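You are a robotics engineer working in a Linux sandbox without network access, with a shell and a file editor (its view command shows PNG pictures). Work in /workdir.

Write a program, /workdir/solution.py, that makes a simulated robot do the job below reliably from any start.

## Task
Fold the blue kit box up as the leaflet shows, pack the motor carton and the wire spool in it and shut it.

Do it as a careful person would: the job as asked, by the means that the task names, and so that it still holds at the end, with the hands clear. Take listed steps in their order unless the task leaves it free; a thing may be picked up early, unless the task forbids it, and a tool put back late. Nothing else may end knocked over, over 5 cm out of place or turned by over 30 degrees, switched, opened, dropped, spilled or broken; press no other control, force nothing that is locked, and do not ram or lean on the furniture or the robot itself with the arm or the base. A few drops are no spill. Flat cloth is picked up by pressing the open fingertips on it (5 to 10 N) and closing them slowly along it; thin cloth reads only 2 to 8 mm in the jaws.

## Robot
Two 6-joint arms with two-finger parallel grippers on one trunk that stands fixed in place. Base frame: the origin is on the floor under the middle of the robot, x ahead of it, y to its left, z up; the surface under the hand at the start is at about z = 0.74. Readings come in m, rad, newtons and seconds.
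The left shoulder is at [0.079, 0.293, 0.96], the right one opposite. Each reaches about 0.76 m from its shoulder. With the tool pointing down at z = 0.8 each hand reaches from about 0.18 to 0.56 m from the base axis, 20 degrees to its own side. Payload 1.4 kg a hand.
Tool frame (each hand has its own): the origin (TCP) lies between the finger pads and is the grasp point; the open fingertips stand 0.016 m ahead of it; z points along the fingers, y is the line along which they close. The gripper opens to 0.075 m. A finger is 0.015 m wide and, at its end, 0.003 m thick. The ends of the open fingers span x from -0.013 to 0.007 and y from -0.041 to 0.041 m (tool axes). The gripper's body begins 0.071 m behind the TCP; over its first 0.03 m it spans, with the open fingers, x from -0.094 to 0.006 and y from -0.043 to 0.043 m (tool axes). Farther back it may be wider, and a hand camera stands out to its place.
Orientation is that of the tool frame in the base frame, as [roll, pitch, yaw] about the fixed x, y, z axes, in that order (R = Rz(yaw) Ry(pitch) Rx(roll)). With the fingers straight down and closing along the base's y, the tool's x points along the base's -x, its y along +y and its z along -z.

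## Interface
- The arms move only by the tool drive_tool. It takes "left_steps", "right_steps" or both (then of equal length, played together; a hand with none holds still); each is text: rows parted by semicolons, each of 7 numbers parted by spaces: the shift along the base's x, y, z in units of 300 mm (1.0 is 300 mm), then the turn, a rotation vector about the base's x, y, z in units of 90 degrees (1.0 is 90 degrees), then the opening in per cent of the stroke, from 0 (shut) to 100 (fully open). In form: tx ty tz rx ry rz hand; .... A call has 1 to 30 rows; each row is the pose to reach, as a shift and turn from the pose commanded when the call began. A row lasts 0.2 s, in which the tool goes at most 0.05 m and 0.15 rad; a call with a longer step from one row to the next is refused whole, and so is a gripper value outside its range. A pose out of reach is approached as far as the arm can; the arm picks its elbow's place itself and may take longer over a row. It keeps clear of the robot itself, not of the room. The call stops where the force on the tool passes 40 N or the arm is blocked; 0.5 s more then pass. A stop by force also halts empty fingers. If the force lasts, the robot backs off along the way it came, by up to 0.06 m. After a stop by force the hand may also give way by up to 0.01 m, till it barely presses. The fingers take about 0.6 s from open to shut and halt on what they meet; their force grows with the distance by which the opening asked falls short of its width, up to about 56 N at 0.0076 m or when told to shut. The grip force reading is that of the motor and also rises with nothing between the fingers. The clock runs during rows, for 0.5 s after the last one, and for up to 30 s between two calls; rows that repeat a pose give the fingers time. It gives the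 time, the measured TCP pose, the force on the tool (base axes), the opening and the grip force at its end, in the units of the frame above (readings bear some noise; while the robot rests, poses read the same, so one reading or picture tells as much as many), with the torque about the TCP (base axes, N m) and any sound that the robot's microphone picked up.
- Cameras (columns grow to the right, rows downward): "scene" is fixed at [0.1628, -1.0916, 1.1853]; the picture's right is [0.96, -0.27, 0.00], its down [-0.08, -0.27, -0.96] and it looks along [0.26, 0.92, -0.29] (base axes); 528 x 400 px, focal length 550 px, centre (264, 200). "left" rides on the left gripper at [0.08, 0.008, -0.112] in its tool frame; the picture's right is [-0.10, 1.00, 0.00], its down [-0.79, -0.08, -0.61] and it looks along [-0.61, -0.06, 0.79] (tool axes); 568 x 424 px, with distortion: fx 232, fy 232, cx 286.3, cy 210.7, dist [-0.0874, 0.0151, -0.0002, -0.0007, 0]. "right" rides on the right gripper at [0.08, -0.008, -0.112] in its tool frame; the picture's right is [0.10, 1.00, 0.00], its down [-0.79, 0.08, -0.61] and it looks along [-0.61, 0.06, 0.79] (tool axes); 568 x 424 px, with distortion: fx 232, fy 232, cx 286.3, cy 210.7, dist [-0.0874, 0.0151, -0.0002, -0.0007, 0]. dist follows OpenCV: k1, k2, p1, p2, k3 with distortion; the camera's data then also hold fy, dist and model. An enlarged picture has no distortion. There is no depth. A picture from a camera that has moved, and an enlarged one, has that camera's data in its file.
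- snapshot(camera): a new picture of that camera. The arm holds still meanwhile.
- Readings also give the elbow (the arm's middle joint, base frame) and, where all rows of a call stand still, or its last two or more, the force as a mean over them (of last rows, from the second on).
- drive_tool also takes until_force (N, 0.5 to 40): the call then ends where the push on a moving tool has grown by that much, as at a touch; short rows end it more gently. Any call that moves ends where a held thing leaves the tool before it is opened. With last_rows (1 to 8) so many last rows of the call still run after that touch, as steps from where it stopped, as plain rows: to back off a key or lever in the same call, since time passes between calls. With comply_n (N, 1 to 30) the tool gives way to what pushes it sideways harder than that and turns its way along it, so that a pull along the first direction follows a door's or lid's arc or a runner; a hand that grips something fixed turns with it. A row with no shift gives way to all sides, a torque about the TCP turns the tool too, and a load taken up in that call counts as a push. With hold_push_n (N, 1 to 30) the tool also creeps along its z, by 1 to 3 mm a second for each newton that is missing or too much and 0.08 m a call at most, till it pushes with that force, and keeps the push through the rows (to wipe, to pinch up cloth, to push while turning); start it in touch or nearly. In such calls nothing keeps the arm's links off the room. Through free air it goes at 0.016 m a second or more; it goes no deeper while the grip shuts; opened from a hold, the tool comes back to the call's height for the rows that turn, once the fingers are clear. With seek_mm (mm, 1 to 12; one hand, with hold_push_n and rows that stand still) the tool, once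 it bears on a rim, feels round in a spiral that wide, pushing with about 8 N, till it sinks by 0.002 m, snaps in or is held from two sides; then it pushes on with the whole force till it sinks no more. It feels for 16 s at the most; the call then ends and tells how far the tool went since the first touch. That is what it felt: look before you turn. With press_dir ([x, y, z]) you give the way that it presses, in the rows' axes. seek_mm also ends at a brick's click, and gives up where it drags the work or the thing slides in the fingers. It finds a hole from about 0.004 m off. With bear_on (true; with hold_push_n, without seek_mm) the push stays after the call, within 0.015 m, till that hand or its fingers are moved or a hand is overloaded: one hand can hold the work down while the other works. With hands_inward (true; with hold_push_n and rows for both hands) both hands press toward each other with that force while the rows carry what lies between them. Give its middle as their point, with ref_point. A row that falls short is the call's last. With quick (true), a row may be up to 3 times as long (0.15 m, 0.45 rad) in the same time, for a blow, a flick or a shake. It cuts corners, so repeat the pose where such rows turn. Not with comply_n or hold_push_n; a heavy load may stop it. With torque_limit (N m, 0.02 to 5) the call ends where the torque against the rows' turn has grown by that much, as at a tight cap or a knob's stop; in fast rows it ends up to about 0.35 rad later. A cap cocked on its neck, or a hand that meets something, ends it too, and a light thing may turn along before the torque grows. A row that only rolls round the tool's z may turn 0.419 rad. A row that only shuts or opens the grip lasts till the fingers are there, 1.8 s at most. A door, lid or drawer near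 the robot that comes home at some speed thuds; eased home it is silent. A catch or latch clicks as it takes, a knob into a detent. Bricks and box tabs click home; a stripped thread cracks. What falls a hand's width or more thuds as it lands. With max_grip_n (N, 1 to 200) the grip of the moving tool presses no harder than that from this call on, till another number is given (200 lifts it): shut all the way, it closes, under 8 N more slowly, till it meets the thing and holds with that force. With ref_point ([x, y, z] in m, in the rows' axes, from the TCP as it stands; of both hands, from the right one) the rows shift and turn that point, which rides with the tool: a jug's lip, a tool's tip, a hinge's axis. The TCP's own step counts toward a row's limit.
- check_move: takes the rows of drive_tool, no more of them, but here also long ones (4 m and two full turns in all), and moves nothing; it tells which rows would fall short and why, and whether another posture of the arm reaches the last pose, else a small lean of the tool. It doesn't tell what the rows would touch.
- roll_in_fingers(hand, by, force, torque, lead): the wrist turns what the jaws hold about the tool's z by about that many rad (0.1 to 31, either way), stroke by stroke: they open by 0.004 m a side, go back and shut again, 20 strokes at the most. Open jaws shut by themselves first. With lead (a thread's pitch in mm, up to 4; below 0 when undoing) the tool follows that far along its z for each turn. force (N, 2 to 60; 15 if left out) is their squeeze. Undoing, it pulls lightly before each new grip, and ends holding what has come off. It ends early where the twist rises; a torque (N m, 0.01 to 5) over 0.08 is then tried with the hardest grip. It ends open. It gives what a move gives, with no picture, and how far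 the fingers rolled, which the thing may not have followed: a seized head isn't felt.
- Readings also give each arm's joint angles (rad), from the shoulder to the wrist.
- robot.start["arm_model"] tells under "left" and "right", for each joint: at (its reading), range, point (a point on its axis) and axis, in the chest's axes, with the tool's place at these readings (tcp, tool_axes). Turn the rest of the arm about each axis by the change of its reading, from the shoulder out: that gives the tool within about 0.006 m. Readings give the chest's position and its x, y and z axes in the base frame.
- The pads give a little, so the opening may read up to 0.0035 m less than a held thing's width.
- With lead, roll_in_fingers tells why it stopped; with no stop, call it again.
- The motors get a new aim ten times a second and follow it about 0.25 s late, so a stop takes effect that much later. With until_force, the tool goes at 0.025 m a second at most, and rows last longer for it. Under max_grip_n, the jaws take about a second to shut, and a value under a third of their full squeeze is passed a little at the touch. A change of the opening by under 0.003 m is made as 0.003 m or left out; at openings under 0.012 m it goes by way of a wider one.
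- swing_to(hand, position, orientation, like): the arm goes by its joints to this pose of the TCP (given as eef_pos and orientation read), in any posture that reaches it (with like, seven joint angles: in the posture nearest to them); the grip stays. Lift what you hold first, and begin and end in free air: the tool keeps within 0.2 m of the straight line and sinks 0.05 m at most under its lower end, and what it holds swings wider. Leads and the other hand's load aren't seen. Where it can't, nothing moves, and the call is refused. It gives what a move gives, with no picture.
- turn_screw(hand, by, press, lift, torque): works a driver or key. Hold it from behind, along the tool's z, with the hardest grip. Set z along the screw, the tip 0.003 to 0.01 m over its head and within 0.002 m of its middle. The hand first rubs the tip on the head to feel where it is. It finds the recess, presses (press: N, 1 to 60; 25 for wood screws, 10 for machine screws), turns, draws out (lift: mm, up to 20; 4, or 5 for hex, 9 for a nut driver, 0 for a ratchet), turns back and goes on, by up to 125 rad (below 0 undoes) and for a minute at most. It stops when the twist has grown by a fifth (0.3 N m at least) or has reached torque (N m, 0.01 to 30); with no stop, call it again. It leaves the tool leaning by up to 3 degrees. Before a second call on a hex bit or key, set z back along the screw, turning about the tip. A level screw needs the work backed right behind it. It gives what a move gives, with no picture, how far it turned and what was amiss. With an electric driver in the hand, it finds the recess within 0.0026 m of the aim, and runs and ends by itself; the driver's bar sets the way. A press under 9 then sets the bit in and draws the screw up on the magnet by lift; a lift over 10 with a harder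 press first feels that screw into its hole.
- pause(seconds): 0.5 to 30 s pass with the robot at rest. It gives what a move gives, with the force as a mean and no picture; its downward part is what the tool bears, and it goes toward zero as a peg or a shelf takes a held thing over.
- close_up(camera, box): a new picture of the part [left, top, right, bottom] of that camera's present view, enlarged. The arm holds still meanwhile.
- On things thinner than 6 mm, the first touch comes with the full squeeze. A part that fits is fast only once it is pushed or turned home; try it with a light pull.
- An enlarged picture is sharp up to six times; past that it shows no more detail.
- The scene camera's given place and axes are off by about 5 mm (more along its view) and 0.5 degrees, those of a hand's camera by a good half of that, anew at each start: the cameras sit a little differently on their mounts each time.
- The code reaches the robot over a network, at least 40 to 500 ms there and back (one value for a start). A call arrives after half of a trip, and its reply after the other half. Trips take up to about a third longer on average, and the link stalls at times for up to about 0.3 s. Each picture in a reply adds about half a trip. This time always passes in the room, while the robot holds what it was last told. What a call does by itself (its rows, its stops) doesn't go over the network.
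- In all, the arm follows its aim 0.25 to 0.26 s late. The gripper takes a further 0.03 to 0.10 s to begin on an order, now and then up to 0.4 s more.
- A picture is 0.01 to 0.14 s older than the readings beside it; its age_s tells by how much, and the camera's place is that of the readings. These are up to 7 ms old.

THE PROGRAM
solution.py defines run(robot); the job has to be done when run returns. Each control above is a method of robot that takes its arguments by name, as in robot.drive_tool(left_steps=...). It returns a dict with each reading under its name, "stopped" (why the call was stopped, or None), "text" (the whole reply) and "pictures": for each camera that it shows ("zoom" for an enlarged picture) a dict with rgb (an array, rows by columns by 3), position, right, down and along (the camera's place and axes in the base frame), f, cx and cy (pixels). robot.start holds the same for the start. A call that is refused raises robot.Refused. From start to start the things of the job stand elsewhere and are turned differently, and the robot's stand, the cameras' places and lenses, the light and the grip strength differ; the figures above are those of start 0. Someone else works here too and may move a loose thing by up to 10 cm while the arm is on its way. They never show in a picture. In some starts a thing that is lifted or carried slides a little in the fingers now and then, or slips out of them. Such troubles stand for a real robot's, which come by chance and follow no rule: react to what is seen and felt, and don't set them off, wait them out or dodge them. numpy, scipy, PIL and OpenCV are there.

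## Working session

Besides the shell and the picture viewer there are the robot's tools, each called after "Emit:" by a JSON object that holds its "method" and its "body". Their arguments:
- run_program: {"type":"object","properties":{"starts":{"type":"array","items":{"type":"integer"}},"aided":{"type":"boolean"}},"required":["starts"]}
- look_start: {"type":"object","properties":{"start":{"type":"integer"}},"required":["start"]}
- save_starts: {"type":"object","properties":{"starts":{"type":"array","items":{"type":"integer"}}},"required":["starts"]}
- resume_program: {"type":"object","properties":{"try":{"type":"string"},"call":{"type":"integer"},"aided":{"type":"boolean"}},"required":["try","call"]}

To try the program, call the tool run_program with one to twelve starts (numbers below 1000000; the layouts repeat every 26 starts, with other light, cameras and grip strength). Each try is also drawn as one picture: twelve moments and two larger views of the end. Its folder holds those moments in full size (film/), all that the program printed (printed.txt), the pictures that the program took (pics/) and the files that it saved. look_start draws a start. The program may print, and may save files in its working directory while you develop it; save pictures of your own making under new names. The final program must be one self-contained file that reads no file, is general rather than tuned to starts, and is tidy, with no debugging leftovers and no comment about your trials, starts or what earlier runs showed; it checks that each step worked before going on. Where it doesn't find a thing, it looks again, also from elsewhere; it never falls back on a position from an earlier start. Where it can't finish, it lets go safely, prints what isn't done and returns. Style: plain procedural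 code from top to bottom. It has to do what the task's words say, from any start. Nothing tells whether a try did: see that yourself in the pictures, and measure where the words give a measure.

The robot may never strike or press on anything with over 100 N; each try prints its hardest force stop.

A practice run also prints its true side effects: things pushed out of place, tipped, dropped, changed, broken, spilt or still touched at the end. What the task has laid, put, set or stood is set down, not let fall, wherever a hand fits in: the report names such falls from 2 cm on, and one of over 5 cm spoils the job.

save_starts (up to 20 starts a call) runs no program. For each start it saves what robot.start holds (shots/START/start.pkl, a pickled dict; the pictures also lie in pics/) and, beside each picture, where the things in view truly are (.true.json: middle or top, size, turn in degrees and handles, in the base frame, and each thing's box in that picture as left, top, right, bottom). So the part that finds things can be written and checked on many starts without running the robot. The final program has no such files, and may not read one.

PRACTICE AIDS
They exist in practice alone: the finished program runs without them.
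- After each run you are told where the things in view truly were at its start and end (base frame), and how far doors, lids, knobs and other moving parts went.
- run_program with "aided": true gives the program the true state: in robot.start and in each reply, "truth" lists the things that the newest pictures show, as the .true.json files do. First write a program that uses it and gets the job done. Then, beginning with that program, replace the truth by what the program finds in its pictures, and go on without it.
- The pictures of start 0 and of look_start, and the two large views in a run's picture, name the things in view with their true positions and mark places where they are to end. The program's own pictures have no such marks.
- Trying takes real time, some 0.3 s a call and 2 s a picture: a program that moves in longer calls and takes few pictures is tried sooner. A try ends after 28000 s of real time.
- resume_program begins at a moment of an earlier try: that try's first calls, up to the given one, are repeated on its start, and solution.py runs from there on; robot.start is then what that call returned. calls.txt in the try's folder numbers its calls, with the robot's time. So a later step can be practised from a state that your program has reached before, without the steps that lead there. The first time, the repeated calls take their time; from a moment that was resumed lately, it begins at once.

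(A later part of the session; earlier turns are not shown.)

Emit:
{"method": "run_program", "body": {"starts": [2603,2606,2608,2610,2611,2615,2617,2618,2620,2621,2623,2625], "aided": true}}

```text
start 2603: the program ran to its end; ended at 1010 s after 580 calls; force stops 0; side effects: none; picture: runs/112_start2603/film.png
truly, at the start (base frame, m): blue kit box middle [0.382, -0.135, 0.741], turned -82.0 degrees; motor carton middle [0.416, 0.169, 0.754], turned -121.0 degrees; blue kit box inside top [0.384, -0.135, 0.743], turned -82.0 degrees; wire spool middle [0.396, -0.321, 0.753], turned -82.0 degrees; blue kit box left front ear middle [0.267, -0.043, 0.741], turned to -0.0 degrees (shut 90.0, open 0.0); blue kit box left side middle [0.367, -0.028, 0.741], turned to 0.0 degrees (shut 90.0, open 0.0); blue kit box right front ear middle [0.299, -0.257, 0.741], turned to -0.0 degrees (shut 90.0, open 0.0); blue kit box right side middle [0.398, -0.242, 0.741], turned to 0.0 degrees (shut 90.0, open 0.0); blue kit box front wall middle [0.285, -0.149, 0.741], turned to -0.0 degrees (shut 90.0, open 0.0); blue kit box wall top middle [0.26, -0.153, 0.741], turned to -0.0 degrees (shut 90.0, open 0.0); blue kit box inner wall middle [0.236, -0.157, 0.741], turned to 0.0 degrees (shut 90.0, open 0.0); blue kit box left back ear middle [0.463, -0.014, 0.741], turned to 0.0 degrees (shut 90.0, open 0.0); blue kit box right back ear middle [0.495, -0.228, 0.741], turned to 0.0 degrees (shut 90.0, open 0.0); blue kit box back wall middle [0.48, -0.121, 0.741], turned to -0.0 degrees (shut 90.0, open 0.0); blue kit box left lid wing middle [0.56, -0.01, 0.741], turned to 0.0 degrees (shut 90.0, open 0.0); blue kit box right lid wing middle [0.589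, -0.204, 0.741], turned to 0.0 degrees (shut 90.0, open 0.0)
truly, at the end (base frame, m): blue kit box middle [0.43, -0.067, 0.741], turned 12.0 degrees; motor carton middle [0.395, -0.065, 0.757], turned -166.0 degrees; blue kit box inside top [0.43, -0.065, 0.743], turned 12.0 degrees; wire spool middle [0.47, -0.062, 0.756], turned -65.0 degrees; blue kit box wall top middle [0.446, -0.139, 0.785], turned to 86.6 degrees (shut 90.0, open 0.0); blue kit box front wall middle [0.447, -0.142, 0.763], turned to 89.3 degrees (shut 90.0, open 0.0); blue kit box inner wall middle [0.445, -0.135, 0.764], turned to 92.4 degrees (shut 90.0, open 0.0); blue kit box lid flap middle [0.444, -0.131, 0.761], turned to 84.2 degrees (shut 90.0, open 0.0); blue kit box left side middle [0.346, -0.086, 0.763], turned to 90.3 degrees (shut 90.0, open 0.0); blue kit box left lid wing middle [0.349, -0.08, 0.765], turned to 88.8 degrees (shut 90.0, open 0.0); blue kit box lid middle [0.429, -0.06, 0.781], turned to 95.4 degrees (shut 90.0, open 0.0); blue kit box left back ear middle [0.354, -0.009, 0.763], turned to 89.4 degrees (shut 90.0, open 0.0); blue kit box back wall middle [0.413, 0.009, 0.763], turned to 87.3 degrees (shut 90.0, open 0.0); blue kit box right lid wing middle [0.51, -0.044, 0.765], turned to 88.6 degrees (shut 90.0, open 0.0); blue kit box right side middle [0.515, -0.048, 0.763], turned to 89.6 degrees (shut 90.0, open 0.0); blue kit box right back ear middle [0.475, 0.018, 0.763], turned to 89.3 degrees (shut 90.0, open 0.0)
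truly, parts that move: blue kit box left front ear turns from 90 (shut) to 0 (open) degrees: -0 at the start, -14.7 to 157.1 on the way, 89.5 at the end; blue kit box left side turns from 90 (shut) to 0 (open) degrees: 0 at the start, -0.2 to 141.4 on the way, 90.3 at the end; blue kit box right front ear turns from 90 (shut) to 0 (open) degrees: -0 at the start, -20.6 to 156.8 on the way, 89.5 at the end; blue kit box right side turns from 90 (shut) to 0 (open) degrees: 0 at the start, -0.1 to 143.6 on the way, 89.6 at the end; blue kit box front wall turns from 90 (shut) to 0 (open) degrees: -0 at the start, -0 to 91.8 on the way, 89.3 at the end; blue kit box wall top turns from 90 (shut) to 0 (open) degrees: -0 at the start, -0 to 94.4 on the way, 86.6 at the end; blue kit box inner wall turns from 90 (shut) to 0 (open) degrees: 0 at the start, 0 to 127.1 on the way, 92.4 at the end; blue kit box left back ear turns from 90 (shut) to 0 (open) degrees: 0 at the start, -14.7 to 163.1 on the way, 89.4 at the end
end 24 calls 580 retries []

start 2606: the program ran to its end; ended at 936 s after 582 calls; force stops 0; side effects: none; picture: runs/112_start2606/film.png
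truly, at the start (base frame, m): blue kit box middle [0.428, 0.018, 0.741], turned -131.0 degrees; motor carton middle [0.409, 0.288, 0.754], turned -87.0 degrees; blue kit box inside top [0.43, 0.017, 0.743], turned -131.0 degrees; wire spool middle [0.449, -0.225, 0.753], turned -73.0 degrees; blue kit box right side middle [0.358, -0.064, 0.741], turned to 0.0 degrees (shut 90.0, open 0.0); blue kit box right front ear middle [0.282, 0.002, 0.741], turned to -0.0 degrees (shut 90.0, open 0.0); blue kit box right back ear middle [0.432, -0.128, 0.741], turned to 0.0 degrees (shut 90.0, open 0.0); blue kit box inner wall middle [0.317, 0.114, 0.741], turned to 0.0 degrees (shut 90.0, open 0.0); blue kit box wall top middle [0.335, 0.098, 0.741], turned to -0.0 degrees (shut 90.0, open 0.0); blue kit box front wall middle [0.354, 0.082, 0.741], turned to -0.0 degrees (shut 90.0, open 0.0); blue kit box left front ear middle [0.423, 0.165, 0.741], turned to -0.0 degrees (shut 90.0, open 0.0); blue kit box back wall middle [0.503, -0.046, 0.741], turned to -0.0 degrees (shut 90.0, open 0.0); blue kit box right lid wing middle [0.511, -0.183, 0.741], turned to 0.0 degrees (shut 90.0, open 0.0); blue kit box left side middle [0.499, 0.1, 0.741], turned to 0.0 degrees (shut 90.0, open 0.0); blue kit box lid middle [0.573, -0.107, 0.741], turned to 0.0 degrees (shut 90.0, open 0.0); blue kit box left back ear middle [0.573, 0.036, 0.741], turned to 0.0 degrees (shut 90.0, open 0.0)
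truly, at the end (base frame, m): blue kit box middle [0.416, -0.072, 0.741], turned 12.0 degrees; motor carton middle [0.383, -0.071, 0.757], turned 14.0 degrees; blue kit box inside top [0.416, -0.071, 0.743], turned 12.0 degrees; wire spool middle [0.451, -0.069, 0.756], turned -62.0 degrees; blue kit box wall top middle [0.432, -0.144, 0.785], turned to 85.3 degrees (shut 90.0, open 0.0); blue kit box front wall middle [0.433, -0.147, 0.763], turned to 89.3 degrees (shut 90.0, open 0.0); blue kit box inner wall middle [0.431, -0.141, 0.764], turned to 93.8 degrees (shut 90.0, open 0.0); blue kit box lid flap middle [0.43, -0.136, 0.761], turned to 84.1 degrees (shut 90.0, open 0.0); blue kit box left side middle [0.332, -0.091, 0.763], turned to 91.0 degrees (shut 90.0, open 0.0); blue kit box left lid wing middle [0.334, -0.085, 0.765], turned to 87.8 degrees (shut 90.0, open 0.0); blue kit box lid middle [0.415, -0.065, 0.781], turned to 95.4 degrees (shut 90.0, open 0.0); blue kit box left back ear middle [0.34, -0.014, 0.762], turned to 89.4 degrees (shut 90.0, open 0.0); blue kit box back wall middle [0.4, 0.003, 0.763], turned to 87.2 degrees (shut 90.0, open 0.0); blue kit box right lid wing middle [0.496, -0.05, 0.765], turned to 87.5 degrees (shut 90.0, open 0.0); blue kit box right side middle [0.501, -0.054, 0.763], turned to 89.7 degrees (shut 90.0, open 0.0); blue kit box right back ear middle [0.461, 0.013, 0.763], turned to 89.3 degrees (shut 90.0, open 0.0)
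truly, parts that move: blue kit box right side turns from 90 (shut) to 0 (open) degrees: 0 at the start, -0.1 to 146.7 on the way, 89.7 at the end; blue kit box right front ear turns from 90 (shut) to 0 (open) degrees: -0 at the start, -27.9 to 157.1 on the way, 89.5 at the end; blue kit box right back ear turns from 90 (shut) to 0 (open) degrees: 0 at the start, -27.9 to 150.9 on the way, 89.3 at the end; blue kit box inner wall turns from 90 (shut) to 0 (open) degrees: 0 at the start, 0 to 126.4 on the way, 93.8 at the end; blue kit box wall top turns from 90 (shut) to 0 (open) degrees: -0 at the start, -0 to 94.6 on the way, 85.3 at the end; blue kit box front wall turns from 90 (shut) to 0 (open) degrees: -0 at the start, -0 to 91 on the way, 89.3 at the end; blue kit box left front ear turns from 90 (shut) to 0 (open) degrees: -0 at the start, -24.1 to 156.7 on the way, 89.6 at the end; blue kit box back wall turns from 90 (shut) to 0 (open) degrees: -0 at the start, -1.3 to 90.7 on the way, 87.2 at the end
end 24 calls 582 retries []

start 2608: the program ran to its end; ended at 947 s after 634 calls; force stops 0; side effects: none; picture: runs/112_start2608/film.png
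truly, at the start (base frame, m): blue kit box middle [0.482, -0.099, 0.741], turned -141.0 degrees; motor carton middle [0.49, 0.163, 0.754], turned 26.0 degrees; blue kit box inside top [0.483, -0.101, 0.743], turned -141.0 degrees; wire spool middle [0.468, -0.373, 0.753], turned -86.0 degrees
truly, at the end (base frame, m): blue kit box middle [0.421, -0.066, 0.741], turned -36.0 degrees; motor carton middle [0.488, 0.435, 0.754], turned 15.0 degrees; blue kit box inside top [0.422, -0.064, 0.743], turned -36.0 degrees; wire spool middle [0.468, -0.373, 0.753], turned -86.0 degrees; blue kit box wall top middle [0.378, -0.125, 0.785], turned to 89.0 degrees (shut 90.0, open 0.0); blue kit box front wall middle [0.376, -0.128, 0.763], turned to 89.3 degrees (shut 90.0, open 0.0); blue kit box left lid wing middle [0.463, 0.134, 0.786], turned to 87.8 degrees (shut 90.0, open 0.0); blue kit box right side middle [0.491, -0.116, 0.763], turned to 89.7 degrees (shut 90.0, open 0.0); blue kit box lid flap middle [0.572, 0.144, 0.805], turned to 69.2 degrees (shut 90.0, open 0.0); blue kit box left back ear middle [0.412, 0.028, 0.763], turned to 94.4 degrees (shut 90.0, open 0.0); blue kit box left side middle [0.351, -0.015, 0.763], turned to 90.2 degrees (shut 90.0, open 0.0); blue kit box lid middle [0.531, 0.087, 0.77], turned to 1.5 degrees (shut 90.0, open 0.0); blue kit box right back ear middle [0.516, -0.041, 0.763], turned to 84.4 degrees (shut 90.0, open 0.0); blue kit box back wall middle [0.478, 0.014, 0.746], turned to 13.2 degrees (shut 90.0, open 0.0); duster middle [0.692, 0.35, 0.76], its own corners [[0.741, 0.378, 0.746], [0.785, 0.305, 0.741], [0.693, 0.376, 0.78], [0.64, 0.427, 0.741]], 20% lying open; blue kit box right lid wing middle [0.597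, 0.037, 0.786], turned to 88.0 degrees (shut 90.0, open 0.0)
truly, parts that move: blue kit box inner wall turns from 90 (shut) to 0 (open) degrees: 0 at the start, 0 to 124.6 on the way, 90.1 at the end; blue kit box left front ear turns from 90 (shut) to 0 (open) degrees: -0 at the start, -15.9 to 156.6 on the way, 89.5 at the end; blue kit box wall top turns from 90 (shut) to 0 (open) degrees: -0 at the start, -0 to 94.6 on the way, 89 at the end; blue kit box front wall turns from 90 (shut) to 0 (open) degrees: -0 at the start, -0 to 91.9 on the way, 89.3 at the end; blue kit box right front ear turns from 90 (shut) to 0 (open) degrees: -0 at the start, -24.5 to 157.4 on the way, 89.5 at the end; blue kit box left side turns from 90 (shut) to 0 (open) degrees: 0 at the start, -0.1 to 141.8 on the way, 90.2 at the end; blue kit box right back ear turns from 90 (shut) to 0 (open) degrees: 0 at the start, -24.4 to 145.5 on the way, 84.4 at the end; blue kit box right side turns from 90 (shut) to 0 (open) degrees: 0 at the start, -0.1 to 145 on the way, 89.7 at the end
FAILED stage 21 pack the carton call 634
end 21 calls 634 retries ['21 x3']

start 2610: the program ran to its end; ended at 977 s after 559 calls; force stops 1, the hardest at 40 N; side effects: none; picture: runs/112_start2610/film.png
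truly, at the start (base frame, m): blue kit box middle [0.42, -0.142, 0.741], turned -94.0 degrees; motor carton middle [0.47, 0.102, 0.754], turned -177.0 degrees; blue kit box inside top [0.422, -0.142, 0.743], turned -94.0 degrees; wire spool middle [0.467, -0.365, 0.753], turned -71.0 degrees; blue kit box right front ear middle [0.313, -0.243, 0.741], turned to -0.0 degrees (shut 90.0, open 0.0); blue kit box right side middle [0.413, -0.25, 0.741], turned to 0.0 degrees (shut 90.0, open 0.0); duster middle [0.692, 0.35, 0.76], its own corners [[0.741, 0.378, 0.746], [0.785, 0.305, 0.741], [0.693, 0.376, 0.78], [0.64, 0.427, 0.741]], 20% lying open
truly, at the end (base frame, m): blue kit box middle [0.435, -0.058, 0.741], turned 13.0 degrees; motor carton middle [0.401, -0.054, 0.757], turned -166.0 degrees; blue kit box inside top [0.435, -0.056, 0.743], turned 13.0 degrees; wire spool middle [0.47, -0.055, 0.756], turned -49.0 degrees; blue kit box wall top middle [0.452, -0.129, 0.785], turned to 86.7 degrees (shut 90.0, open 0.0); blue kit box front wall middle [0.453, -0.132, 0.763], turned to 89.3 degrees (shut 90.0, open 0.0); blue kit box inner wall middle [0.451, -0.125, 0.764], turned to 92.4 degrees (shut 90.0, open 0.0); blue kit box lid flap middle [0.45, -0.121, 0.762], turned to 84.5 degrees (shut 90.0, open 0.0); blue kit box left side middle [0.351, -0.077, 0.763], turned to 90.6 degrees (shut 90.0, open 0.0); blue kit box left lid wing middle [0.354, -0.071, 0.765], turned to 87.8 degrees (shut 90.0, open 0.0); blue kit box lid middle [0.434, -0.051, 0.782], turned to 95.1 degrees (shut 90.0, open 0.0); blue kit box left back ear middle [0.359, 0.0, 0.763], turned to 89.4 degrees (shut 90.0, open 0.0); blue kit box back wall middle [0.418, 0.018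, 0.763], turned to 87.2 degrees (shut 90.0, open 0.0); blue kit box right lid wing middle [0.515, -0.034, 0.765], turned to 87.6 degrees (shut 90.0, open 0.0); blue kit box right side middle [0.52, -0.038, 0.763], turned to 89.6 degrees (shut 90.0, open 0.0); blue kit box right back ear middle [0.48, 0.028, 0.763], turned to 89.3 degrees (shut 90.0, open 0.0)
truly, parts that move: blue kit box right front ear turns from 90 (shut) to 0 (open) degrees: -0 at the start, -18 to 156.8 on the way, 89.5 at the end; blue kit box right side turns from 90 (shut) to 0 (open) degrees: 0 at the start, -0.1 to 142.6 on the way, 89.6 at the end; blue kit box left front ear turns from 90 (shut) to 0 (open) degrees: -0 at the start, -25.1 to 156.8 on the way, 89.6 at the end; blue kit box left side turns from 90 (shut) to 0 (open) degrees: 0 at the start, -0.1 to 145.2 on the way, 90.6 at the end; blue kit box left back ear turns from 90 (shut) to 0 (open) degrees: 0 at the start, -25.1 to 163.5 on the way, 89.4 at the end; blue kit box front wall turns from 90 (shut) to 0 (open) degrees: -0 at the start, -0 to 91.9 on the way, 89.3 at the end; blue kit box wall top turns from 90 (shut) to 0 (open) degrees: -0 at the start, -0 to 94.4 on the way, 86.7 at the end; blue kit box inner wall turns from 90 (shut) to 0 (open) degrees: 0 at the start, 0 to 126.2 on the way, 92.4 at the end
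end 24 calls 559 retries []

start 2611: the program ran to its end; ended at 961 s after 580 calls; force stops 0; side effects: none; picture: runs/112_start2611/film.png
truly, at the start (base frame, m): blue kit box middle [0.44, 0.001, 0.741], turned -66.0 degrees; motor carton middle [0.39, 0.308, 0.754], turned 150.0 degrees; blue kit box inside top [0.441, 0.002, 0.743], turned -66.0 degrees; wire spool middle [0.384, -0.223, 0.753], turned -76.0 degrees; blue kit box inner wall middle [0.305, -0.058, 0.741], turned to 0.0 degrees (shut 90.0, open 0.0); blue kit box wall top middle [0.327, -0.048, 0.741], turned to -0.0 degrees (shut 90.0, open 0.0); blue kit box right front ear middle [0.391, -0.138, 0.741], turned to -0.0 degrees (shut 90.0, open 0.0); blue kit box front wall middle [0.35, -0.038, 0.741], turned to -0.0 degrees (shut 90.0, open 0.0); blue kit box right side middle [0.483, -0.098, 0.741], turned to 0.0 degrees (shut 90.0, open 0.0); blue kit box left front ear middle [0.305, 0.06, 0.741], turned to -0.0 degrees (shut 90.0, open 0.0); blue kit box left side middle [0.397, 0.1, 0.741], turned to 0.0 degrees (shut 90.0, open 0.0); blue kit box right back ear middle [0.572, -0.059, 0.741], turned to 0.0 degrees (shut 90.0, open 0.0); blue kit box back wall middle [0.53, 0.04, 0.741], turned to -0.0 degrees (shut 90.0, open 0.0); blue kit box left back ear middle [0.486, 0.139, 0.741], turned to 0.0 degrees (shut 90.0, open 0.0); blue kit box right lid wing middle [0.657, -0.011, 0.741], turned to 0.0 degrees (shut 90.0, open 0.0); blue kit box lid middle [0.615, 0.078, 0.741], turned to 0.0 degrees (shut 90.0, open 0.0)
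truly, at the end (base frame, m): blue kit box middle [0.436, -0.065, 0.741], turned 13.0 degrees; motor carton middle [0.403, -0.061, 0.757], turned -167.0 degrees; blue kit box inside top [0.435, -0.063, 0.743], turned 13.0 degrees; wire spool middle [0.473, -0.062, 0.756], turned -76.0 degrees; blue kit box wall top middle [0.452, -0.136, 0.785], turned to 87.0 degrees (shut 90.0, open 0.0); blue kit box front wall middle [0.453, -0.14, 0.763], turned to 89.3 degrees (shut 90.0, open 0.0); blue kit box inner wall middle [0.451, -0.133, 0.764], turned to 92.1 degrees (shut 90.0, open 0.0); blue kit box lid flap middle [0.45, -0.128, 0.761], turned to 84.1 degrees (shut 90.0, open 0.0); blue kit box left side middle [0.352, -0.084, 0.763], turned to 90.6 degrees (shut 90.0, open 0.0); blue kit box left lid wing middle [0.354, -0.078, 0.765], turned to 88.2 degrees (shut 90.0, open 0.0); blue kit box lid middle [0.434, -0.058, 0.781], turned to 95.4 degrees (shut 90.0, open 0.0); blue kit box left back ear middle [0.359, -0.007, 0.763], turned to 89.4 degrees (shut 90.0, open 0.0); blue kit box back wall middle [0.419, 0.011, 0.763], turned to 87.2 degrees (shut 90.0, open 0.0); blue kit box right lid wing middle [0.515, -0.042, 0.765], turned to 88.5 degrees (shut 90.0, open 0.0); blue kit box right side middle [0.52, -0.046, 0.763], turned to 89.7 degrees (shut 90.0, open 0.0); blue kit box right back ear middle [0.48, 0.021, 0.763], turned to 89.3 degrees (shut 90.0, open 0.0)
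truly, parts that move: blue kit box inner wall turns from 90 (shut) to 0 (open) degrees: 0 at the start, 0 to 123.8 on the way, 92.1 at the end; blue kit box wall top turns from 90 (shut) to 0 (open) degrees: -0 at the start, -0 to 93.9 on the way, 87 at the end; blue kit box right front ear turns from 90 (shut) to 0 (open) degrees: -0 at the start, -20 to 157.8 on the way, 89.5 at the end; blue kit box front wall turns from 90 (shut) to 0 (open) degrees: -0 at the start, -0 to 91.9 on the way, 89.3 at the end; blue kit box right side turns from 90 (shut) to 0 (open) degrees: 0 at the start, -0.1 to 143.3 on the way, 89.7 at the end; blue kit box left front ear turns from 90 (shut) to 0 (open) degrees: -0 at the start, -17.3 to 156.7 on the way, 89.6 at the end; blue kit box left side turns from 90 (shut) to 0 (open) degrees: 0 at the start, -0.2 to 142.3 on the way, 90.6 at the end; blue kit box right back ear turns from 90 (shut) to 0 (open) degrees: 0 at the start, -20 to 150.9 on the way, 89.3 at the end
end 24 calls 580 retries []

start 2615: the program ran to its end; ended at 1003 s after 617 calls; force stops 0; side effects: none; picture: runs/112_start2615/film.png
truly, at the start (base frame, m): blue kit box middle [0.453, 0.04, 0.741], turned -35.0 degrees; motor carton middle [0.408, 0.286, 0.754], turned 135.0 degrees; blue kit box inside top [0.454, 0.042, 0.743], turned -35.0 degrees; wire spool middle [0.408, -0.208, 0.753], turned -125.0 degrees; blue kit box left side middle [0.365, 0.103, 0.741], turned to 0.0 degrees (shut 90.0, open 0.0); blue kit box left back ear middle [0.421, 0.183, 0.741], turned to 0.0 degrees (shut 90.0, open 0.0); blue kit box left front ear middle [0.307, 0.021, 0.741], turned to -0.0 degrees (shut 90.0, open 0.0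); blue kit box left lid wing middle [0.485, 0.256, 0.741], turned to 0.0 degrees (shut 90.0, open 0.0); blue kit box back wall middle [0.51, 0.121, 0.741], turned to -0.0 degrees (shut 90.0, open 0.0); blue kit box front wall middle [0.396, -0.04, 0.741], turned to -0.0 degrees (shut 90.0, open 0.0); blue kit box wall top middle [0.382, -0.06, 0.741], turned to -0.0 degrees (shut 90.0, open 0.0); blue kit box inner wall middle [0.367, -0.08, 0.741], turned to 0.0 degrees (shut 90.0, open 0.0); blue kit box lid middle [0.564, 0.196, 0.741], turned to 0.0 degrees (shut 90.0, open 0.0); blue kit box right side middle [0.541, -0.022, 0.741], turned to 0.0 degrees (shut 90.0, open 0.0); blue kit box right back ear middle [0.597, 0.058, 0.741], turned to 0.0 degrees (shut 90.0, open 0.0); orange t-shirt middle [0.738, -0.401, 0.772], its own corners (two of the hem, then the upper outer ends) [[0.659, -0.406, 0.741], [0.731, -0.397, 0.741], [0.787, -0.499, 0.741], [0.683, -0.324, 0.741]], the middle of its top edge [0.822, -0.423, 0.745], 20% lying open
truly, at the end (base frame, m): blue kit box middle [0.447, -0.063, 0.741], turned 13.0 degrees; motor carton middle [0.415, -0.059, 0.757], turned -167.0 degrees; blue kit box inside top [0.446, -0.061, 0.743], turned 13.0 degrees; wire spool middle [0.488, -0.058, 0.756], turned -121.0 degrees; blue kit box wall top middle [0.464, -0.134, 0.785], turned to 87.4 degrees (shut 90.0, open 0.0); blue kit box front wall middle [0.465, -0.137, 0.763], turned to 89.3 degrees (shut 90.0, open 0.0); blue kit box inner wall middle [0.463, -0.13, 0.764], turned to 91.7 degrees (shut 90.0, open 0.0); blue kit box lid flap middle [0.462, -0.126, 0.762], turned to 84.4 degrees (shut 90.0, open 0.0); blue kit box left side middle [0.363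, -0.083, 0.763], turned to 90.0 degrees (shut 90.0, open 0.0); blue kit box left lid wing middle [0.365, -0.077, 0.765], turned to 88.2 degrees (shut 90.0, open 0.0); blue kit box lid middle [0.445, -0.056, 0.782], turned to 95.1 degrees (shut 90.0, open 0.0); blue kit box left back ear middle [0.369, -0.005, 0.763], turned to 89.3 degrees (shut 90.0, open 0.0); blue kit box back wall middle [0.429, 0.013, 0.763], turned to 87.2 degrees (shut 90.0, open 0.0); blue kit box right lid wing middle [0.526, -0.039, 0.765], turned to 88.4 degrees (shut 90.0, open 0.0); blue kit box right side middle [0.531, -0.042, 0.763], turned to 89.6 degrees (shut 90.0, open 0.0); blue kit box right back ear middle [0.49, 0.023, 0.763], turned to 89.3 degrees (shut 90.0, open 0.0)
truly, parts that move: blue kit box left side turns from 90 (shut) to 0 (open) degrees: 0 at the start, -0.2 to 141.9 on the way, 90 at the end; blue kit box left back ear turns from 90 (shut) to 0 (open) degrees: 0 at the start, -16.1 to 163.6 on the way, 89.3 at the end; blue kit box left front ear turns from 90 (shut) to 0 (open) degrees: -0 at the start, -16.2 to 156 on the way, 89.5 at the end; blue kit box left lid wing turns from 90 (shut) to 0 (open) degrees: 0 at the start, 0 to 152.7 on the way, 88.2 at the end; blue kit box back wall turns from 90 (shut) to 0 (open) degrees: -0 at the start, -2.1 to 90.7 on the way, 87.2 at the end; blue kit box front wall turns from 90 (shut) to 0 (open) degrees: -0 at the start, -0.1 to 92.1 on the way, 89.3 at the end; blue kit box wall top turns from 90 (shut) to 0 (open) degrees: -0 at the start, -0 to 94.8 on the way, 87.4 at the end; blue kit box inner wall turns from 90 (shut) to 0 (open) degrees: 0 at the start, 0 to 124.5 on the way, 91.7 at the end
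end 24 calls 617 retries []

start 2617: the program ran to its end; ended at 1136 s after 584 calls; force stops 0; side effects: none; picture: runs/112_start2617/film.png
truly, at the start (base frame, m): blue kit box middle [0.487, 0.084, 0.741], turned -56.0 degrees; motor carton middle [0.502, 0.322, 0.754], turned 161.0 degrees; blue kit box inside top [0.489, 0.085, 0.743], turned -56.0 degrees; wire spool middle [0.477, -0.213, 0.753], turned -116.0 degrees; blue kit box left side middle [0.427, 0.174, 0.741], turned to 0.0 degrees (shut 90.0, open 0.0); blue kit box left back ear middle [0.508, 0.228, 0.741], turned to 0.0 degrees (shut 90.0, open 0.0); blue kit box left front ear middle [0.344, 0.118, 0.741], turned to -0.0 degrees (shut 90.0, open 0.0); blue kit box left lid wing middle [0.593, 0.274, 0.741], turned to 0.0 degrees (shut 90.0, open 0.0); blue kit box back wall middle [0.569, 0.139, 0.741], turned to -0.0 degrees (shut 90.0, open 0.0); blue kit box front wall middle [0.406, 0.029, 0.741], turned to -0.0 degrees (shut 90.0, open 0.0); blue kit box wall top middle [0.385, 0.016, 0.741], turned to -0.0 degrees (shut 90.0, open 0.0); blue kit box inner wall middle [0.365, 0.002, 0.741], turned to 0.0 degrees (shut 90.0, open 0.0); blue kit box lid middle [0.646, 0.191, 0.741], turned to 0.0 degrees (shut 90.0, open 0.0); blue kit box right side middle [0.547, -0.006, 0.741], turned to 0.0 degrees (shut 90.0, open 0.0); blue kit box right back ear middle [0.628, 0.049, 0.741], turned to 0.0 degrees (shut 90.0, open 0.0); blue kit box right front ear middle [0.464, -0.061, 0.741], turned to -0.0 degrees (shut 90.0, open 0.0)
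truly, at the end (base frame, m): blue kit box middle [0.433, -0.056, 0.741], turned 14.0 degrees; motor carton middle [0.4, -0.053, 0.757], turned -166.0 degrees; blue kit box inside top [0.432, -0.054, 0.743], turned 14.0 degrees; wire spool middle [0.471, -0.053, 0.756], turned -114.0 degrees; blue kit box wall top middle [0.45, -0.128, 0.785], turned to 86.3 degrees (shut 90.0, open 0.0); blue kit box front wall middle [0.451, -0.131, 0.763], turned to 89.3 degrees (shut 90.0, open 0.0); blue kit box inner wall middle [0.45, -0.124, 0.764], turned to 92.7 degrees (shut 90.0, open 0.0); blue kit box lid flap middle [0.448, -0.119, 0.761], turned to 84.1 degrees (shut 90.0, open 0.0); blue kit box left side middle [0.349, -0.077, 0.763], turned to 90.3 degrees (shut 90.0, open 0.0); blue kit box left lid wing middle [0.352, -0.071, 0.765], turned to 88.6 degrees (shut 90.0, open 0.0); blue kit box lid middle [0.431, -0.049, 0.781], turned to 95.4 degrees (shut 90.0, open 0.0); blue kit box left back ear middle [0.355, 0.0, 0.763], turned to 89.4 degrees (shut 90.0, open 0.0); blue kit box back wall middle [0.414, 0.019, 0.763], turned to 87.2 degrees (shut 90.0, open 0.0); blue kit box right lid wing middle [0.512, -0.032, 0.765], turned to 88.3 degrees (shut 90.0, open 0.0); blue kit box right side middle [0.517, -0.035, 0.763], turned to 89.7 degrees (shut 90.0, open 0.0); blue kit box right back ear middle [0.476, 0.03, 0.763], turned to 89.3 degrees (shut 90.0, open 0.0)
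truly, parts that move: blue kit box left side turns from 90 (shut) to 0 (open) degrees: 0 at the start, -0.2 to 142.8 on the way, 90.3 at the end; blue kit box left back ear turns from 90 (shut) to 0 (open) degrees: 0 at the start, -18.6 to 163.3 on the way, 89.4 at the end; blue kit box left front ear turns from 90 (shut) to 0 (open) degrees: -0 at the start, -18.6 to 157.9 on the way, 89.5 at the end; blue kit box left lid wing turns from 90 (shut) to 0 (open) degrees: 0 at the start, 0 to 152.7 on the way, 88.6 at the end; blue kit box back wall turns from 90 (shut) to 0 (open) degrees: -0 at the start, -1.9 to 90.7 on the way, 87.2 at the end; blue kit box front wall turns from 90 (shut) to 0 (open) degrees: -0 at the start, -0 to 91.4 on the way, 89.3 at the end; blue kit box wall top turns from 90 (shut) to 0 (open) degrees: -0 at the start, -0 to 94.3 on the way, 86.3 at the end; blue kit box inner wall turns from 90 (shut) to 0 (open) degrees: 0 at the start, 0 to 125.7 on the way, 92.7 at the end
end 24 calls 584 retries []

start 2618: the program ran to its end; ended at 1264 s after 691 calls; force stops 0; side effects: none; picture: runs/112_start2618/film.png
truly, at the start (base frame, m): blue kit box middle [0.424, -0.037, 0.741], turned -91.0 degrees; motor carton middle [0.402, 0.312, 0.754], turned -134.0 degrees; blue kit box inside top [0.426, -0.037, 0.743], turned -91.0 degrees; wire spool middle [0.358, -0.221, 0.753], turned -91.0 degrees; blue kit box right front ear middle [0.321, -0.142, 0.741], turned to -0.0 degrees (shut 90.0, open 0.0); blue kit box left front ear middle [0.326, 0.074, 0.741], turned to -0.0 degrees (shut 90.0, open 0.0); blue kit box front wall middle [0.326, -0.034, 0.741], turned to -0.0 degrees (shut 90.0, open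 0.0); blue kit box wall top middle [0.301, -0.034, 0.741], turned to -0.0 degrees (shut 90.0, open 0.0); blue kit box inner wall middle [0.276, -0.033, 0.741], turned to 0.0 degrees (shut 90.0, open 0.0); blue kit box right side middle [0.421, -0.145, 0.741], turned to 0.0 degrees (shut 90.0, open 0.0); blue kit box left side middle [0.427, 0.072, 0.741], turned to 0.0 degrees (shut 90.0, open 0.0); blue kit box right back ear middle [0.519, -0.147, 0.741], turned to 0.0 degrees (shut 90.0, open 0.0); blue kit box left back ear middle [0.524, 0.069, 0.741], turned to 0.0 degrees (shut 90.0, open 0.0); blue kit box back wall middle [0.522, -0.039, 0.741], turned to -0.0 degrees (shut 90.0, open 0.0); blue kit box right lid wing middle [0.616, -0.14, 0.741], turned to 0.0 degrees (shut 90.0, open 0.0); blue kit box left lid wing middle [0.62, 0.057, 0.741], turned to 0.0 degrees (shut 90.0, open 0.0)
truly, at the end (base frame, m): blue kit box middle [0.437, -0.065, 0.741], turned 12.0 degrees; motor carton middle [0.403, -0.064, 0.757], turned -167.0 degrees; blue kit box inside top [0.437, -0.063, 0.743], turned 12.0 degrees; wire spool middle [0.472, -0.062, 0.756], turned -93.0 degrees; blue kit box wall top middle [0.453, -0.137, 0.785], turned to 86.3 degrees (shut 90.0, open 0.0); blue kit box front wall middle [0.454, -0.14, 0.763], turned to 89.3 degrees (shut 90.0, open 0.0); blue kit box inner wall middle [0.452, -0.133, 0.764], turned to 92.7 degrees (shut 90.0, open 0.0); blue kit box lid flap middle [0.451, -0.129, 0.761], turned to 84.1 degrees (shut 90.0, open 0.0); blue kit box left side middle [0.353, -0.083, 0.763], turned to 90.2 degrees (shut 90.0, open 0.0); blue kit box left lid wing middle [0.355, -0.077, 0.765], turned to 87.8 degrees (shut 90.0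, open 0.0); blue kit box lid middle [0.436, -0.058, 0.781], turned to 95.4 degrees (shut 90.0, open 0.0); blue kit box left back ear middle [0.361, -0.006, 0.763], turned to 89.4 degrees (shut 90.0, open 0.0); blue kit box back wall middle [0.421, 0.011, 0.763], turned to 87.2 degrees (shut 90.0, open 0.0); blue kit box right back ear middle [0.483, 0.02, 0.763], turned to 89.3 degrees (shut 90.0, open 0.0); blue kit box right lid wing middle [0.517, -0.042, 0.765], turned to 87.7 degrees (shut 90.0, open 0.0); blue kit box right side middle [0.522, -0.046, 0.763], turned to 89.7 degrees (shut 90.0, open 0.0)
truly, parts that move: blue kit box right front ear turns from 90 (shut) to 0 (open) degrees: -0 at the start, -19.9 to 157.3 on the way, 89.5 at the end; blue kit box left front ear turns from 90 (shut) to 0 (open) degrees: -0 at the start, -12.7 to 156.2 on the way, 89.5 at the end; blue kit box front wall turns from 90 (shut) to 0 (open) degrees: -0 at the start, -0 to 91.8 on the way, 89.3 at the end; blue kit box wall top turns from 90 (shut) to 0 (open) degrees: -0 at the start, -0 to 94.2 on the way, 86.3 at the end; blue kit box inner wall turns from 90 (shut) to 0 (open) degrees: 0 at the start, 0 to 125.2 on the way, 92.7 at the end; blue kit box right side turns from 90 (shut) to 0 (open) degrees: 0 at the start, -0.1 to 143.3 on the way, 89.7 at the end; blue kit box left side turns from 90 (shut) to 0 (open) degrees: 0 at the start, -0.1 to 140.5 on the way, 90.2 at the end; blue kit box right back ear turns from 90 (shut) to 0 (open) degrees: 0 at the start, -19.9 to 143.5 on the way, 89.3 at the end
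end 24 calls 691 retries ['13 x2']

start 2620: the program ran to its end; ended at 995 s after 582 calls; force stops 0; side effects: none; picture: runs/112_start2620/film.png
truly, at the start (base frame, m): blue kit box middle [0.454, -0.061, 0.741], turned -107.0 degrees; motor carton middle [0.532, 0.224, 0.754], turned 119.0 degrees; blue kit box inside top [0.456, -0.061, 0.743], turned -107.0 degrees; wire spool middle [0.53, -0.323, 0.753], turned -78.0 degrees; blue kit box left front ear middle [0.389, 0.071, 0.741], turned to -0.0 degrees (shut 90.0, open 0.0)
truly, at the end (base frame, m): blue kit box middle [0.427, -0.062, 0.741], turned 12.0 degrees; motor carton middle [0.394, -0.06, 0.757], turned -167.0 degrees; blue kit box inside top [0.426, -0.061, 0.743], turned 12.0 degrees; wire spool middle [0.463, -0.06, 0.756], turned -60.0 degrees; blue kit box wall top middle [0.442, -0.134, 0.785], turned to 85.8 degrees (shut 90.0, open 0.0); blue kit box front wall middle [0.443, -0.137, 0.763], turned to 89.3 degrees (shut 90.0, open 0.0); blue kit box inner wall middle [0.441, -0.13, 0.764], turned to 93.2 degrees (shut 90.0, open 0.0); blue kit box lid flap middle [0.44, -0.126, 0.762], turned to 84.5 degrees (shut 90.0, open 0.0); blue kit box left side middle [0.342, -0.08, 0.763], turned to 90.8 degrees (shut 90.0, open 0.0); blue kit box left lid wing middle [0.345, -0.075, 0.765], turned to 88.6 degrees (shut 90.0, open 0.0); blue kit box lid middle [0.425, -0.055, 0.782], turned to 95.0 degrees (shut 90.0, open 0.0); blue kit box left back ear middle [0.351, -0.003, 0.763], turned to 89.4 degrees (shut 90.0, open 0.0); blue kit box back wall middle [0.41, 0.014, 0.763], turned to 87.2 degrees (shut 90.0, open 0.0); blue kit box right lid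 wing middle [0.506, -0.04, 0.765], turned to 88.8 degrees (shut 90.0, open 0.0); blue kit box right back ear middle [0.472, 0.023, 0.763], turned to 89.3 degrees (shut 90.0, open 0.0); blue kit box right side middle [0.511, -0.044, 0.763], turned to 89.6 degrees (shut 90.0, open 0.0)
truly, parts that move: blue kit box left front ear turns from 90 (shut) to 0 (open) degrees: -0 at the start, -20.8 to 157.8 on the way, 89.6 at the end; blue kit box left side turns from 90 (shut) to 0 (open) degrees: 0 at the start, -0.1 to 143.6 on the way, 90.8 at the end; blue kit box inner wall turns from 90 (shut) to 0 (open) degrees: -0 at the start, -0 to 126.5 on the way, 93.2 at the end; blue kit box wall top turns from 90 (shut) to 0 (open) degrees: -0 at the start, -0 to 94.3 on the way, 85.8 at the end; blue kit box front wall turns from 90 (shut) to 0 (open) degrees: -0 at the start, -0 to 91.7 on the way, 89.3 at the end; blue kit box left back ear turns from 90 (shut) to 0 (open) degrees: 0 at the start, -20.7 to 163.8 on the way, 89.4 at the end; blue kit box right side turns from 90 (shut) to 0 (open) degrees: 0 at the start, -0.1 to 143.4 on the way, 89.6 at the end; blue kit box right front ear turns from 90 (shut) to 0 (open) degrees: -0 at the start, -20.2 to 157.4 on the way, 89.5 at the end
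end 24 calls 582 retries []

start 2621: the program ran to its end; ended at 1034 s after 570 calls; force stops 0; side effects: none; picture: runs/112_start2621/film.png
truly, at the start (base frame, m): blue kit box middle [0.465, -0.103, 0.741], turned -118.0 degrees; motor carton middle [0.473, 0.103, 0.754], turned 7.0 degrees; blue kit box inside top [0.466, -0.104, 0.743], turned -118.0 degrees; wire spool middle [0.431, -0.372, 0.753], turned -107.0 degrees; blue kit box right side middle [0.415, -0.199, 0.741], turned to 0.0 degrees (shut 90.0, open 0.0); blue kit box right front ear middle [0.326, -0.152, 0.741], turned to -0.0 degrees (shut 90.0, open 0.0); blue kit box right back ear middle [0.501, -0.244, 0.741], turned to 0.0 degrees (shut 90.0, open 0.0); blue kit box front wall middle [0.378, -0.057, 0.741], turned to -0.0 degrees (shut 90.0, open 0.0); blue kit box wall top middle [0.356, -0.046, 0.741], turned to -0.0 degrees (shut 90.0, open 0.0); blue kit box back wall middle [0.552, -0.148, 0.741], turned to -0.0 degrees (shut 90.0, open 0.0); blue kit box inner wall middle [0.334, -0.034, 0.741], turned to 0.0 degrees (shut 90.0, open 0.0); blue kit box right lid wing middle [0.591, -0.28, 0.741], turned to 0.0 degrees (shut 90.0, open 0.0); blue kit box lid middle [0.634, -0.191, 0.741], turned to 0.0 degrees (shut 90.0, open 0.0); blue kit box left side middle [0.515, -0.007, 0.741], turned to 0.0 degrees (shut 90.0, open 0.0); blue kit box left front ear middle [0.426, 0.039, 0.741], turned to -0.0 degrees (shut 90.0, open 0.0); blue kit box left back ear middle [0.601, -0.052, 0.741], turned to 0.0 degrees (shut 90.0, open 0.0)
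truly, at the end (base frame, m): blue kit box middle [0.434, -0.062, 0.741], turned 13.0 degrees; motor carton middle [0.4, -0.063, 0.757], turned 13.0 degrees; blue kit box inside top [0.434, -0.061, 0.743], turned 13.0 degrees; wire spool middle [0.469, -0.058, 0.756], turned -84.0 degrees; blue kit box wall top middle [0.451, -0.134, 0.785], turned to 86.2 degrees (shut 90.0, open 0.0); blue kit box front wall middle [0.451, -0.137, 0.763], turned to 89.3 degrees (shut 90.0, open 0.0); blue kit box inner wall middle [0.45, -0.13, 0.764], turned to 92.9 degrees (shut 90.0, open 0.0); blue kit box lid flap middle [0.449, -0.126, 0.761], turned to 84.1 degrees (shut 90.0, open 0.0); blue kit box left side middle [0.35, -0.082, 0.763], turned to 90.1 degrees (shut 90.0, open 0.0); blue kit box left lid wing middle [0.352, -0.076, 0.765], turned to 87.7 degrees (shut 90.0, open 0.0); blue kit box lid middle [0.432, -0.055, 0.781], turned to 95.4 degrees (shut 90.0, open 0.0); blue kit box left back ear middle [0.357, -0.005, 0.763], turned to 89.4 degrees (shut 90.0, open 0.0); blue kit box back wall middle [0.417, 0.013, 0.763], turned to 87.2 degrees (shut 90.0, open 0.0); blue kit box right back ear middle [0.478, 0.023, 0.763], turned to 89.3 degrees (shut 90.0, open 0.0); blue kit box right lid wing middle [0.514, -0.039, 0.765], turned to 87.6 degrees (shut 90.0, open 0.0); blue kit box right side middle [0.518, -0.043, 0.763], turned to 89.7 degrees (shut 90.0, open 0.0)
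truly, parts that move: blue kit box right side turns from 90 (shut) to 0 (open) degrees: 0 at the start, -0.1 to 143.5 on the way, 89.7 at the end; blue kit box right front ear turns from 90 (shut) to 0 (open) degrees: -0 at the start, -20.4 to 157 on the way, 89.5 at the end; blue kit box right back ear turns from 90 (shut) to 0 (open) degrees: 0 at the start, -20.3 to 152 on the way, 89.3 at the end; blue kit box front wall turns from 90 (shut) to 0 (open) degrees: -0 at the start, -0 to 92.1 on the way, 89.3 at the end; blue kit box wall top turns from 90 (shut) to 0 (open) degrees: -0 at the start, -0 to 94.1 on the way, 86.2 at the end; blue kit box back wall turns from 90 (shut) to 0 (open) degrees: -0 at the start, -1.3 to 90.7 on the way, 87.2 at the end; blue kit box inner wall turns from 90 (shut) to 0 (open) degrees: 0 at the start, 0 to 127 on the way, 92.9 at the end; blue kit box right lid wing turns from 90 (shut) to 0 (open) degrees: 0 at the start, 0 to 150.7 on the way, 87.6 at the end
end 24 calls 570 retries []

start 2623: the program ran to its end; ended at 1047 s after 600 calls; force stops 0; side effects: none; picture: runs/112_start2623/film.png
truly, at the start (base frame, m): blue kit box middle [0.447, -0.076, 0.741], turned -97.0 degrees; motor carton middle [0.525, 0.154, 0.754], turned 14.0 degrees; blue kit box inside top [0.448, -0.076, 0.743], turned -97.0 degrees; wire spool middle [0.522, -0.316, 0.753], turned -96.0 degrees; blue kit box right front ear middle [0.334, -0.171, 0.741], turned to -0.0 degrees (shut 90.0, open 0.0); blue kit box right side middle [0.434, -0.183, 0.741], turned to 0.0 degrees (shut 90.0, open 0.0)
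truly, at the end (base frame, m): blue kit box middle [0.434, -0.066, 0.741], turned 13.0 degrees; motor carton middle [0.395, -0.062, 0.757], turned 13.0 degrees; blue kit box inside top [0.433, -0.064, 0.743], turned 13.0 degrees; wire spool middle [0.471, -0.062, 0.756], turned -90.0 degrees; blue kit box wall top middle [0.45, -0.138, 0.785], turned to 85.4 degrees (shut 90.0, open 0.0); blue kit box front wall middle [0.451, -0.141, 0.763], turned to 89.3 degrees (shut 90.0, open 0.0); blue kit box inner wall middle [0.45, -0.134, 0.764], turned to 93.6 degrees (shut 90.0, open 0.0); blue kit box lid flap middle [0.448, -0.13, 0.761], turned to 84.1 degrees (shut 90.0, open 0.0); blue kit box left side middle [0.35, -0.086, 0.763], turned to 91.0 degrees (shut 90.0, open 0.0); blue kit box left lid wing middle [0.352, -0.08, 0.765], turned to 88.1 degrees (shut 90.0, open 0.0); blue kit box lid middle [0.432, -0.059, 0.781], turned to 95.4 degrees (shut 90.0, open 0.0); blue kit box left back ear middle [0.357, -0.009, 0.762], turned to 89.4 degrees (shut 90.0, open 0.0); blue kit box back wall middle [0.416, 0.009, 0.763], turned to 87.2 degrees (shut 90.0, open 0.0); blue kit box right lid wing middle [0.513, -0.043, 0.765], turned to 89.0 degrees (shut 90.0, open 0.0); blue kit box right side middle [0.518, -0.046, 0.763], turned to 89.7 degrees (shut 90.0, open 0.0); blue kit box right back ear middle [0.478, 0.02, 0.763], turned to 89.3 degrees (shut 90.0, open 0.0)
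truly, parts that move: blue kit box right front ear turns from 90 (shut) to 0 (open) degrees: -0 at the start, -17.7 to 156.3 on the way, 89.5 at the end; blue kit box right side turns from 90 (shut) to 0 (open) degrees: 0 at the start, -0.1 to 142.5 on the way, 89.7 at the end; blue kit box left front ear turns from 90 (shut) to 0 (open) degrees: -0 at the start, -19.4 to 157.2 on the way, 89.6 at the end; blue kit box left side turns from 90 (shut) to 0 (open) degrees: 0 at the start, -0.1 to 143.1 on the way, 91 at the end; blue kit box left back ear turns from 90 (shut) to 0 (open) degrees: 0 at the start, -19.4 to 164.1 on the way, 89.4 at the end; blue kit box inner wall turns from 90 (shut) to 0 (open) degrees: -0 at the start, -0 to 127.4 on the way, 93.6 at the end; blue kit box wall top turns from 90 (shut) to 0 (open) degrees: -0 at the start, -0 to 94.2 on the way, 85.4 at the end; blue kit box front wall turns from 90 (shut) to 0 (open) degrees: -0 at the start, -0 to 91.5 on the way, 89.3 at the end
end 24 calls 600 retries []

start 2625: the program ran to its end; ended at 985 s after 575 calls; force stops 0; side effects: none; picture: runs/112_start2625/film.png
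truly, at the start (base frame, m): blue kit box middle [0.363, -0.137, 0.741], turned -73.0 degrees; motor carton middle [0.423, 0.173, 0.754], turned 97.0 degrees; blue kit box inside top [0.365, -0.137, 0.743], turned -73.0 degrees; wire spool middle [0.405, -0.373, 0.753], turned -98.0 degrees; blue kit box right front ear middle [0.298, -0.269, 0.741], turned to -0.0 degrees (shut 90.0, open 0.0); blue kit box front wall middle [0.269, -0.165, 0.741], turned to -0.0 degrees (shut 90.0, open 0.0); blue kit box right side middle [0.394, -0.241, 0.741], turned to 0.0 degrees (shut 90.0, open 0.0); blue kit box wall top middle [0.245, -0.173, 0.741], turned to -0.0 degrees (shut 90.0, open 0.0); blue kit box inner wall middle [0.222, -0.18, 0.741], turned to -0.0 degrees (shut 90.0, open 0.0); blue kit box right back ear middle [0.488, -0.212, 0.741], turned to 0.0 degrees (shut 90.0, open 0.0); blue kit box left front ear middle [0.236, -0.063, 0.741], turned to -0.0 degrees (shut 90.0, open 0.0); blue kit box back wall middle [0.457, -0.109, 0.741], turned to -0.0 degrees (shut 90.0, open 0.0); blue kit box left side middle [0.332, -0.034, 0.741], turned to 0.0 degrees (shut 90.0, open 0.0); blue kit box left back ear middle [0.426, -0.006, 0.741], turned to 0.0 degrees (shut 90.0, open 0.0); blue kit box right lid wing middle [0.577, -0.175, 0.741], turned to 0.0 degrees (shut 90.0, open 0.0); blue kit box lid middle [0.546, -0.082, 0.741], turned to 0.0 degrees (shut 90.0, open 0.0)
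truly, at the end (base frame, m): blue kit box middle [0.43, -0.065, 0.741], turned 13.0 degrees; motor carton middle [0.395, -0.063, 0.757], turned -166.0 degrees; blue kit box inside top [0.429, -0.063, 0.743], turned 13.0 degrees; wire spool middle [0.469, -0.06, 0.756], turned -72.0 degrees; blue kit box wall top middle [0.447, -0.136, 0.785], turned to 87.6 degrees (shut 90.0, open 0.0); blue kit box front wall middle [0.448, -0.139, 0.763], turned to 89.3 degrees (shut 90.0, open 0.0); blue kit box inner wall middle [0.446, -0.132, 0.764], turned to 91.5 degrees (shut 90.0, open 0.0); blue kit box lid flap middle [0.445, -0.128, 0.761], turned to 84.1 degrees (shut 90.0, open 0.0); blue kit box left side middle [0.346, -0.084, 0.763], turned to 90.8 degrees (shut 90.0, open 0.0); blue kit box left lid wing middle [0.348, -0.079, 0.765], turned to 88.2 degrees (shut 90.0, open 0.0); blue kit box lid middle [0.428, -0.058, 0.781], turned to 95.4 degrees (shut 90.0, open 0.0); blue kit box left back ear middle [0.353, -0.007, 0.763], turned to 89.4 degrees (shut 90.0, open 0.0); blue kit box back wall middle [0.412, 0.011, 0.763], turned to 87.2 degrees (shut 90.0, open 0.0); blue kit box right lid wing middle [0.509, -0.041, 0.765], turned to 88.3 degrees (shut 90.0, open 0.0); blue kit box right back ear middle [0.473, 0.021, 0.763], turned to 89.3 degrees (shut 90.0, open 0.0); blue kit box right side middle [0.514, -0.045, 0.763], turned to 89.6 degrees (shut 90.0, open 0.0)
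truly, parts that move: blue kit box right front ear turns from 90 (shut) to 0 (open) degrees: -0 at the start, -18.5 to 156.1 on the way, 89.5 at the end; blue kit box front wall turns from 90 (shut) to 0 (open) degrees: -0 at the start, -0 to 91.7 on the way, 89.3 at the end; blue kit box right side turns from 90 (shut) to 0 (open) degrees: 0 at the start, -0.1 to 142.7 on the way, 89.6 at the end; blue kit box wall top turns from 90 (shut) to 0 (open) degrees: -0 at the start, -0 to 94.8 on the way, 87.6 at the end; blue kit box inner wall turns from 90 (shut) to 0 (open) degrees: -0 at the start, -0 to 123.8 on the way, 91.5 at the end; blue kit box right back ear turns from 90 (shut) to 0 (open) degrees: 0 at the start, -18.4 to 154.7 on the way, 89.3 at the end; blue kit box left front ear turns from 90 (shut) to 0 (open) degrees: -0 at the start, -21.9 to 157.5 on the way, 89.6 at the end; blue kit box back wall turns from 90 (shut) to 0 (open) degrees: -0 at the start, -1.2 to 90.7 on the way, 87.2 at the end
end 24 calls 575 retries []
```

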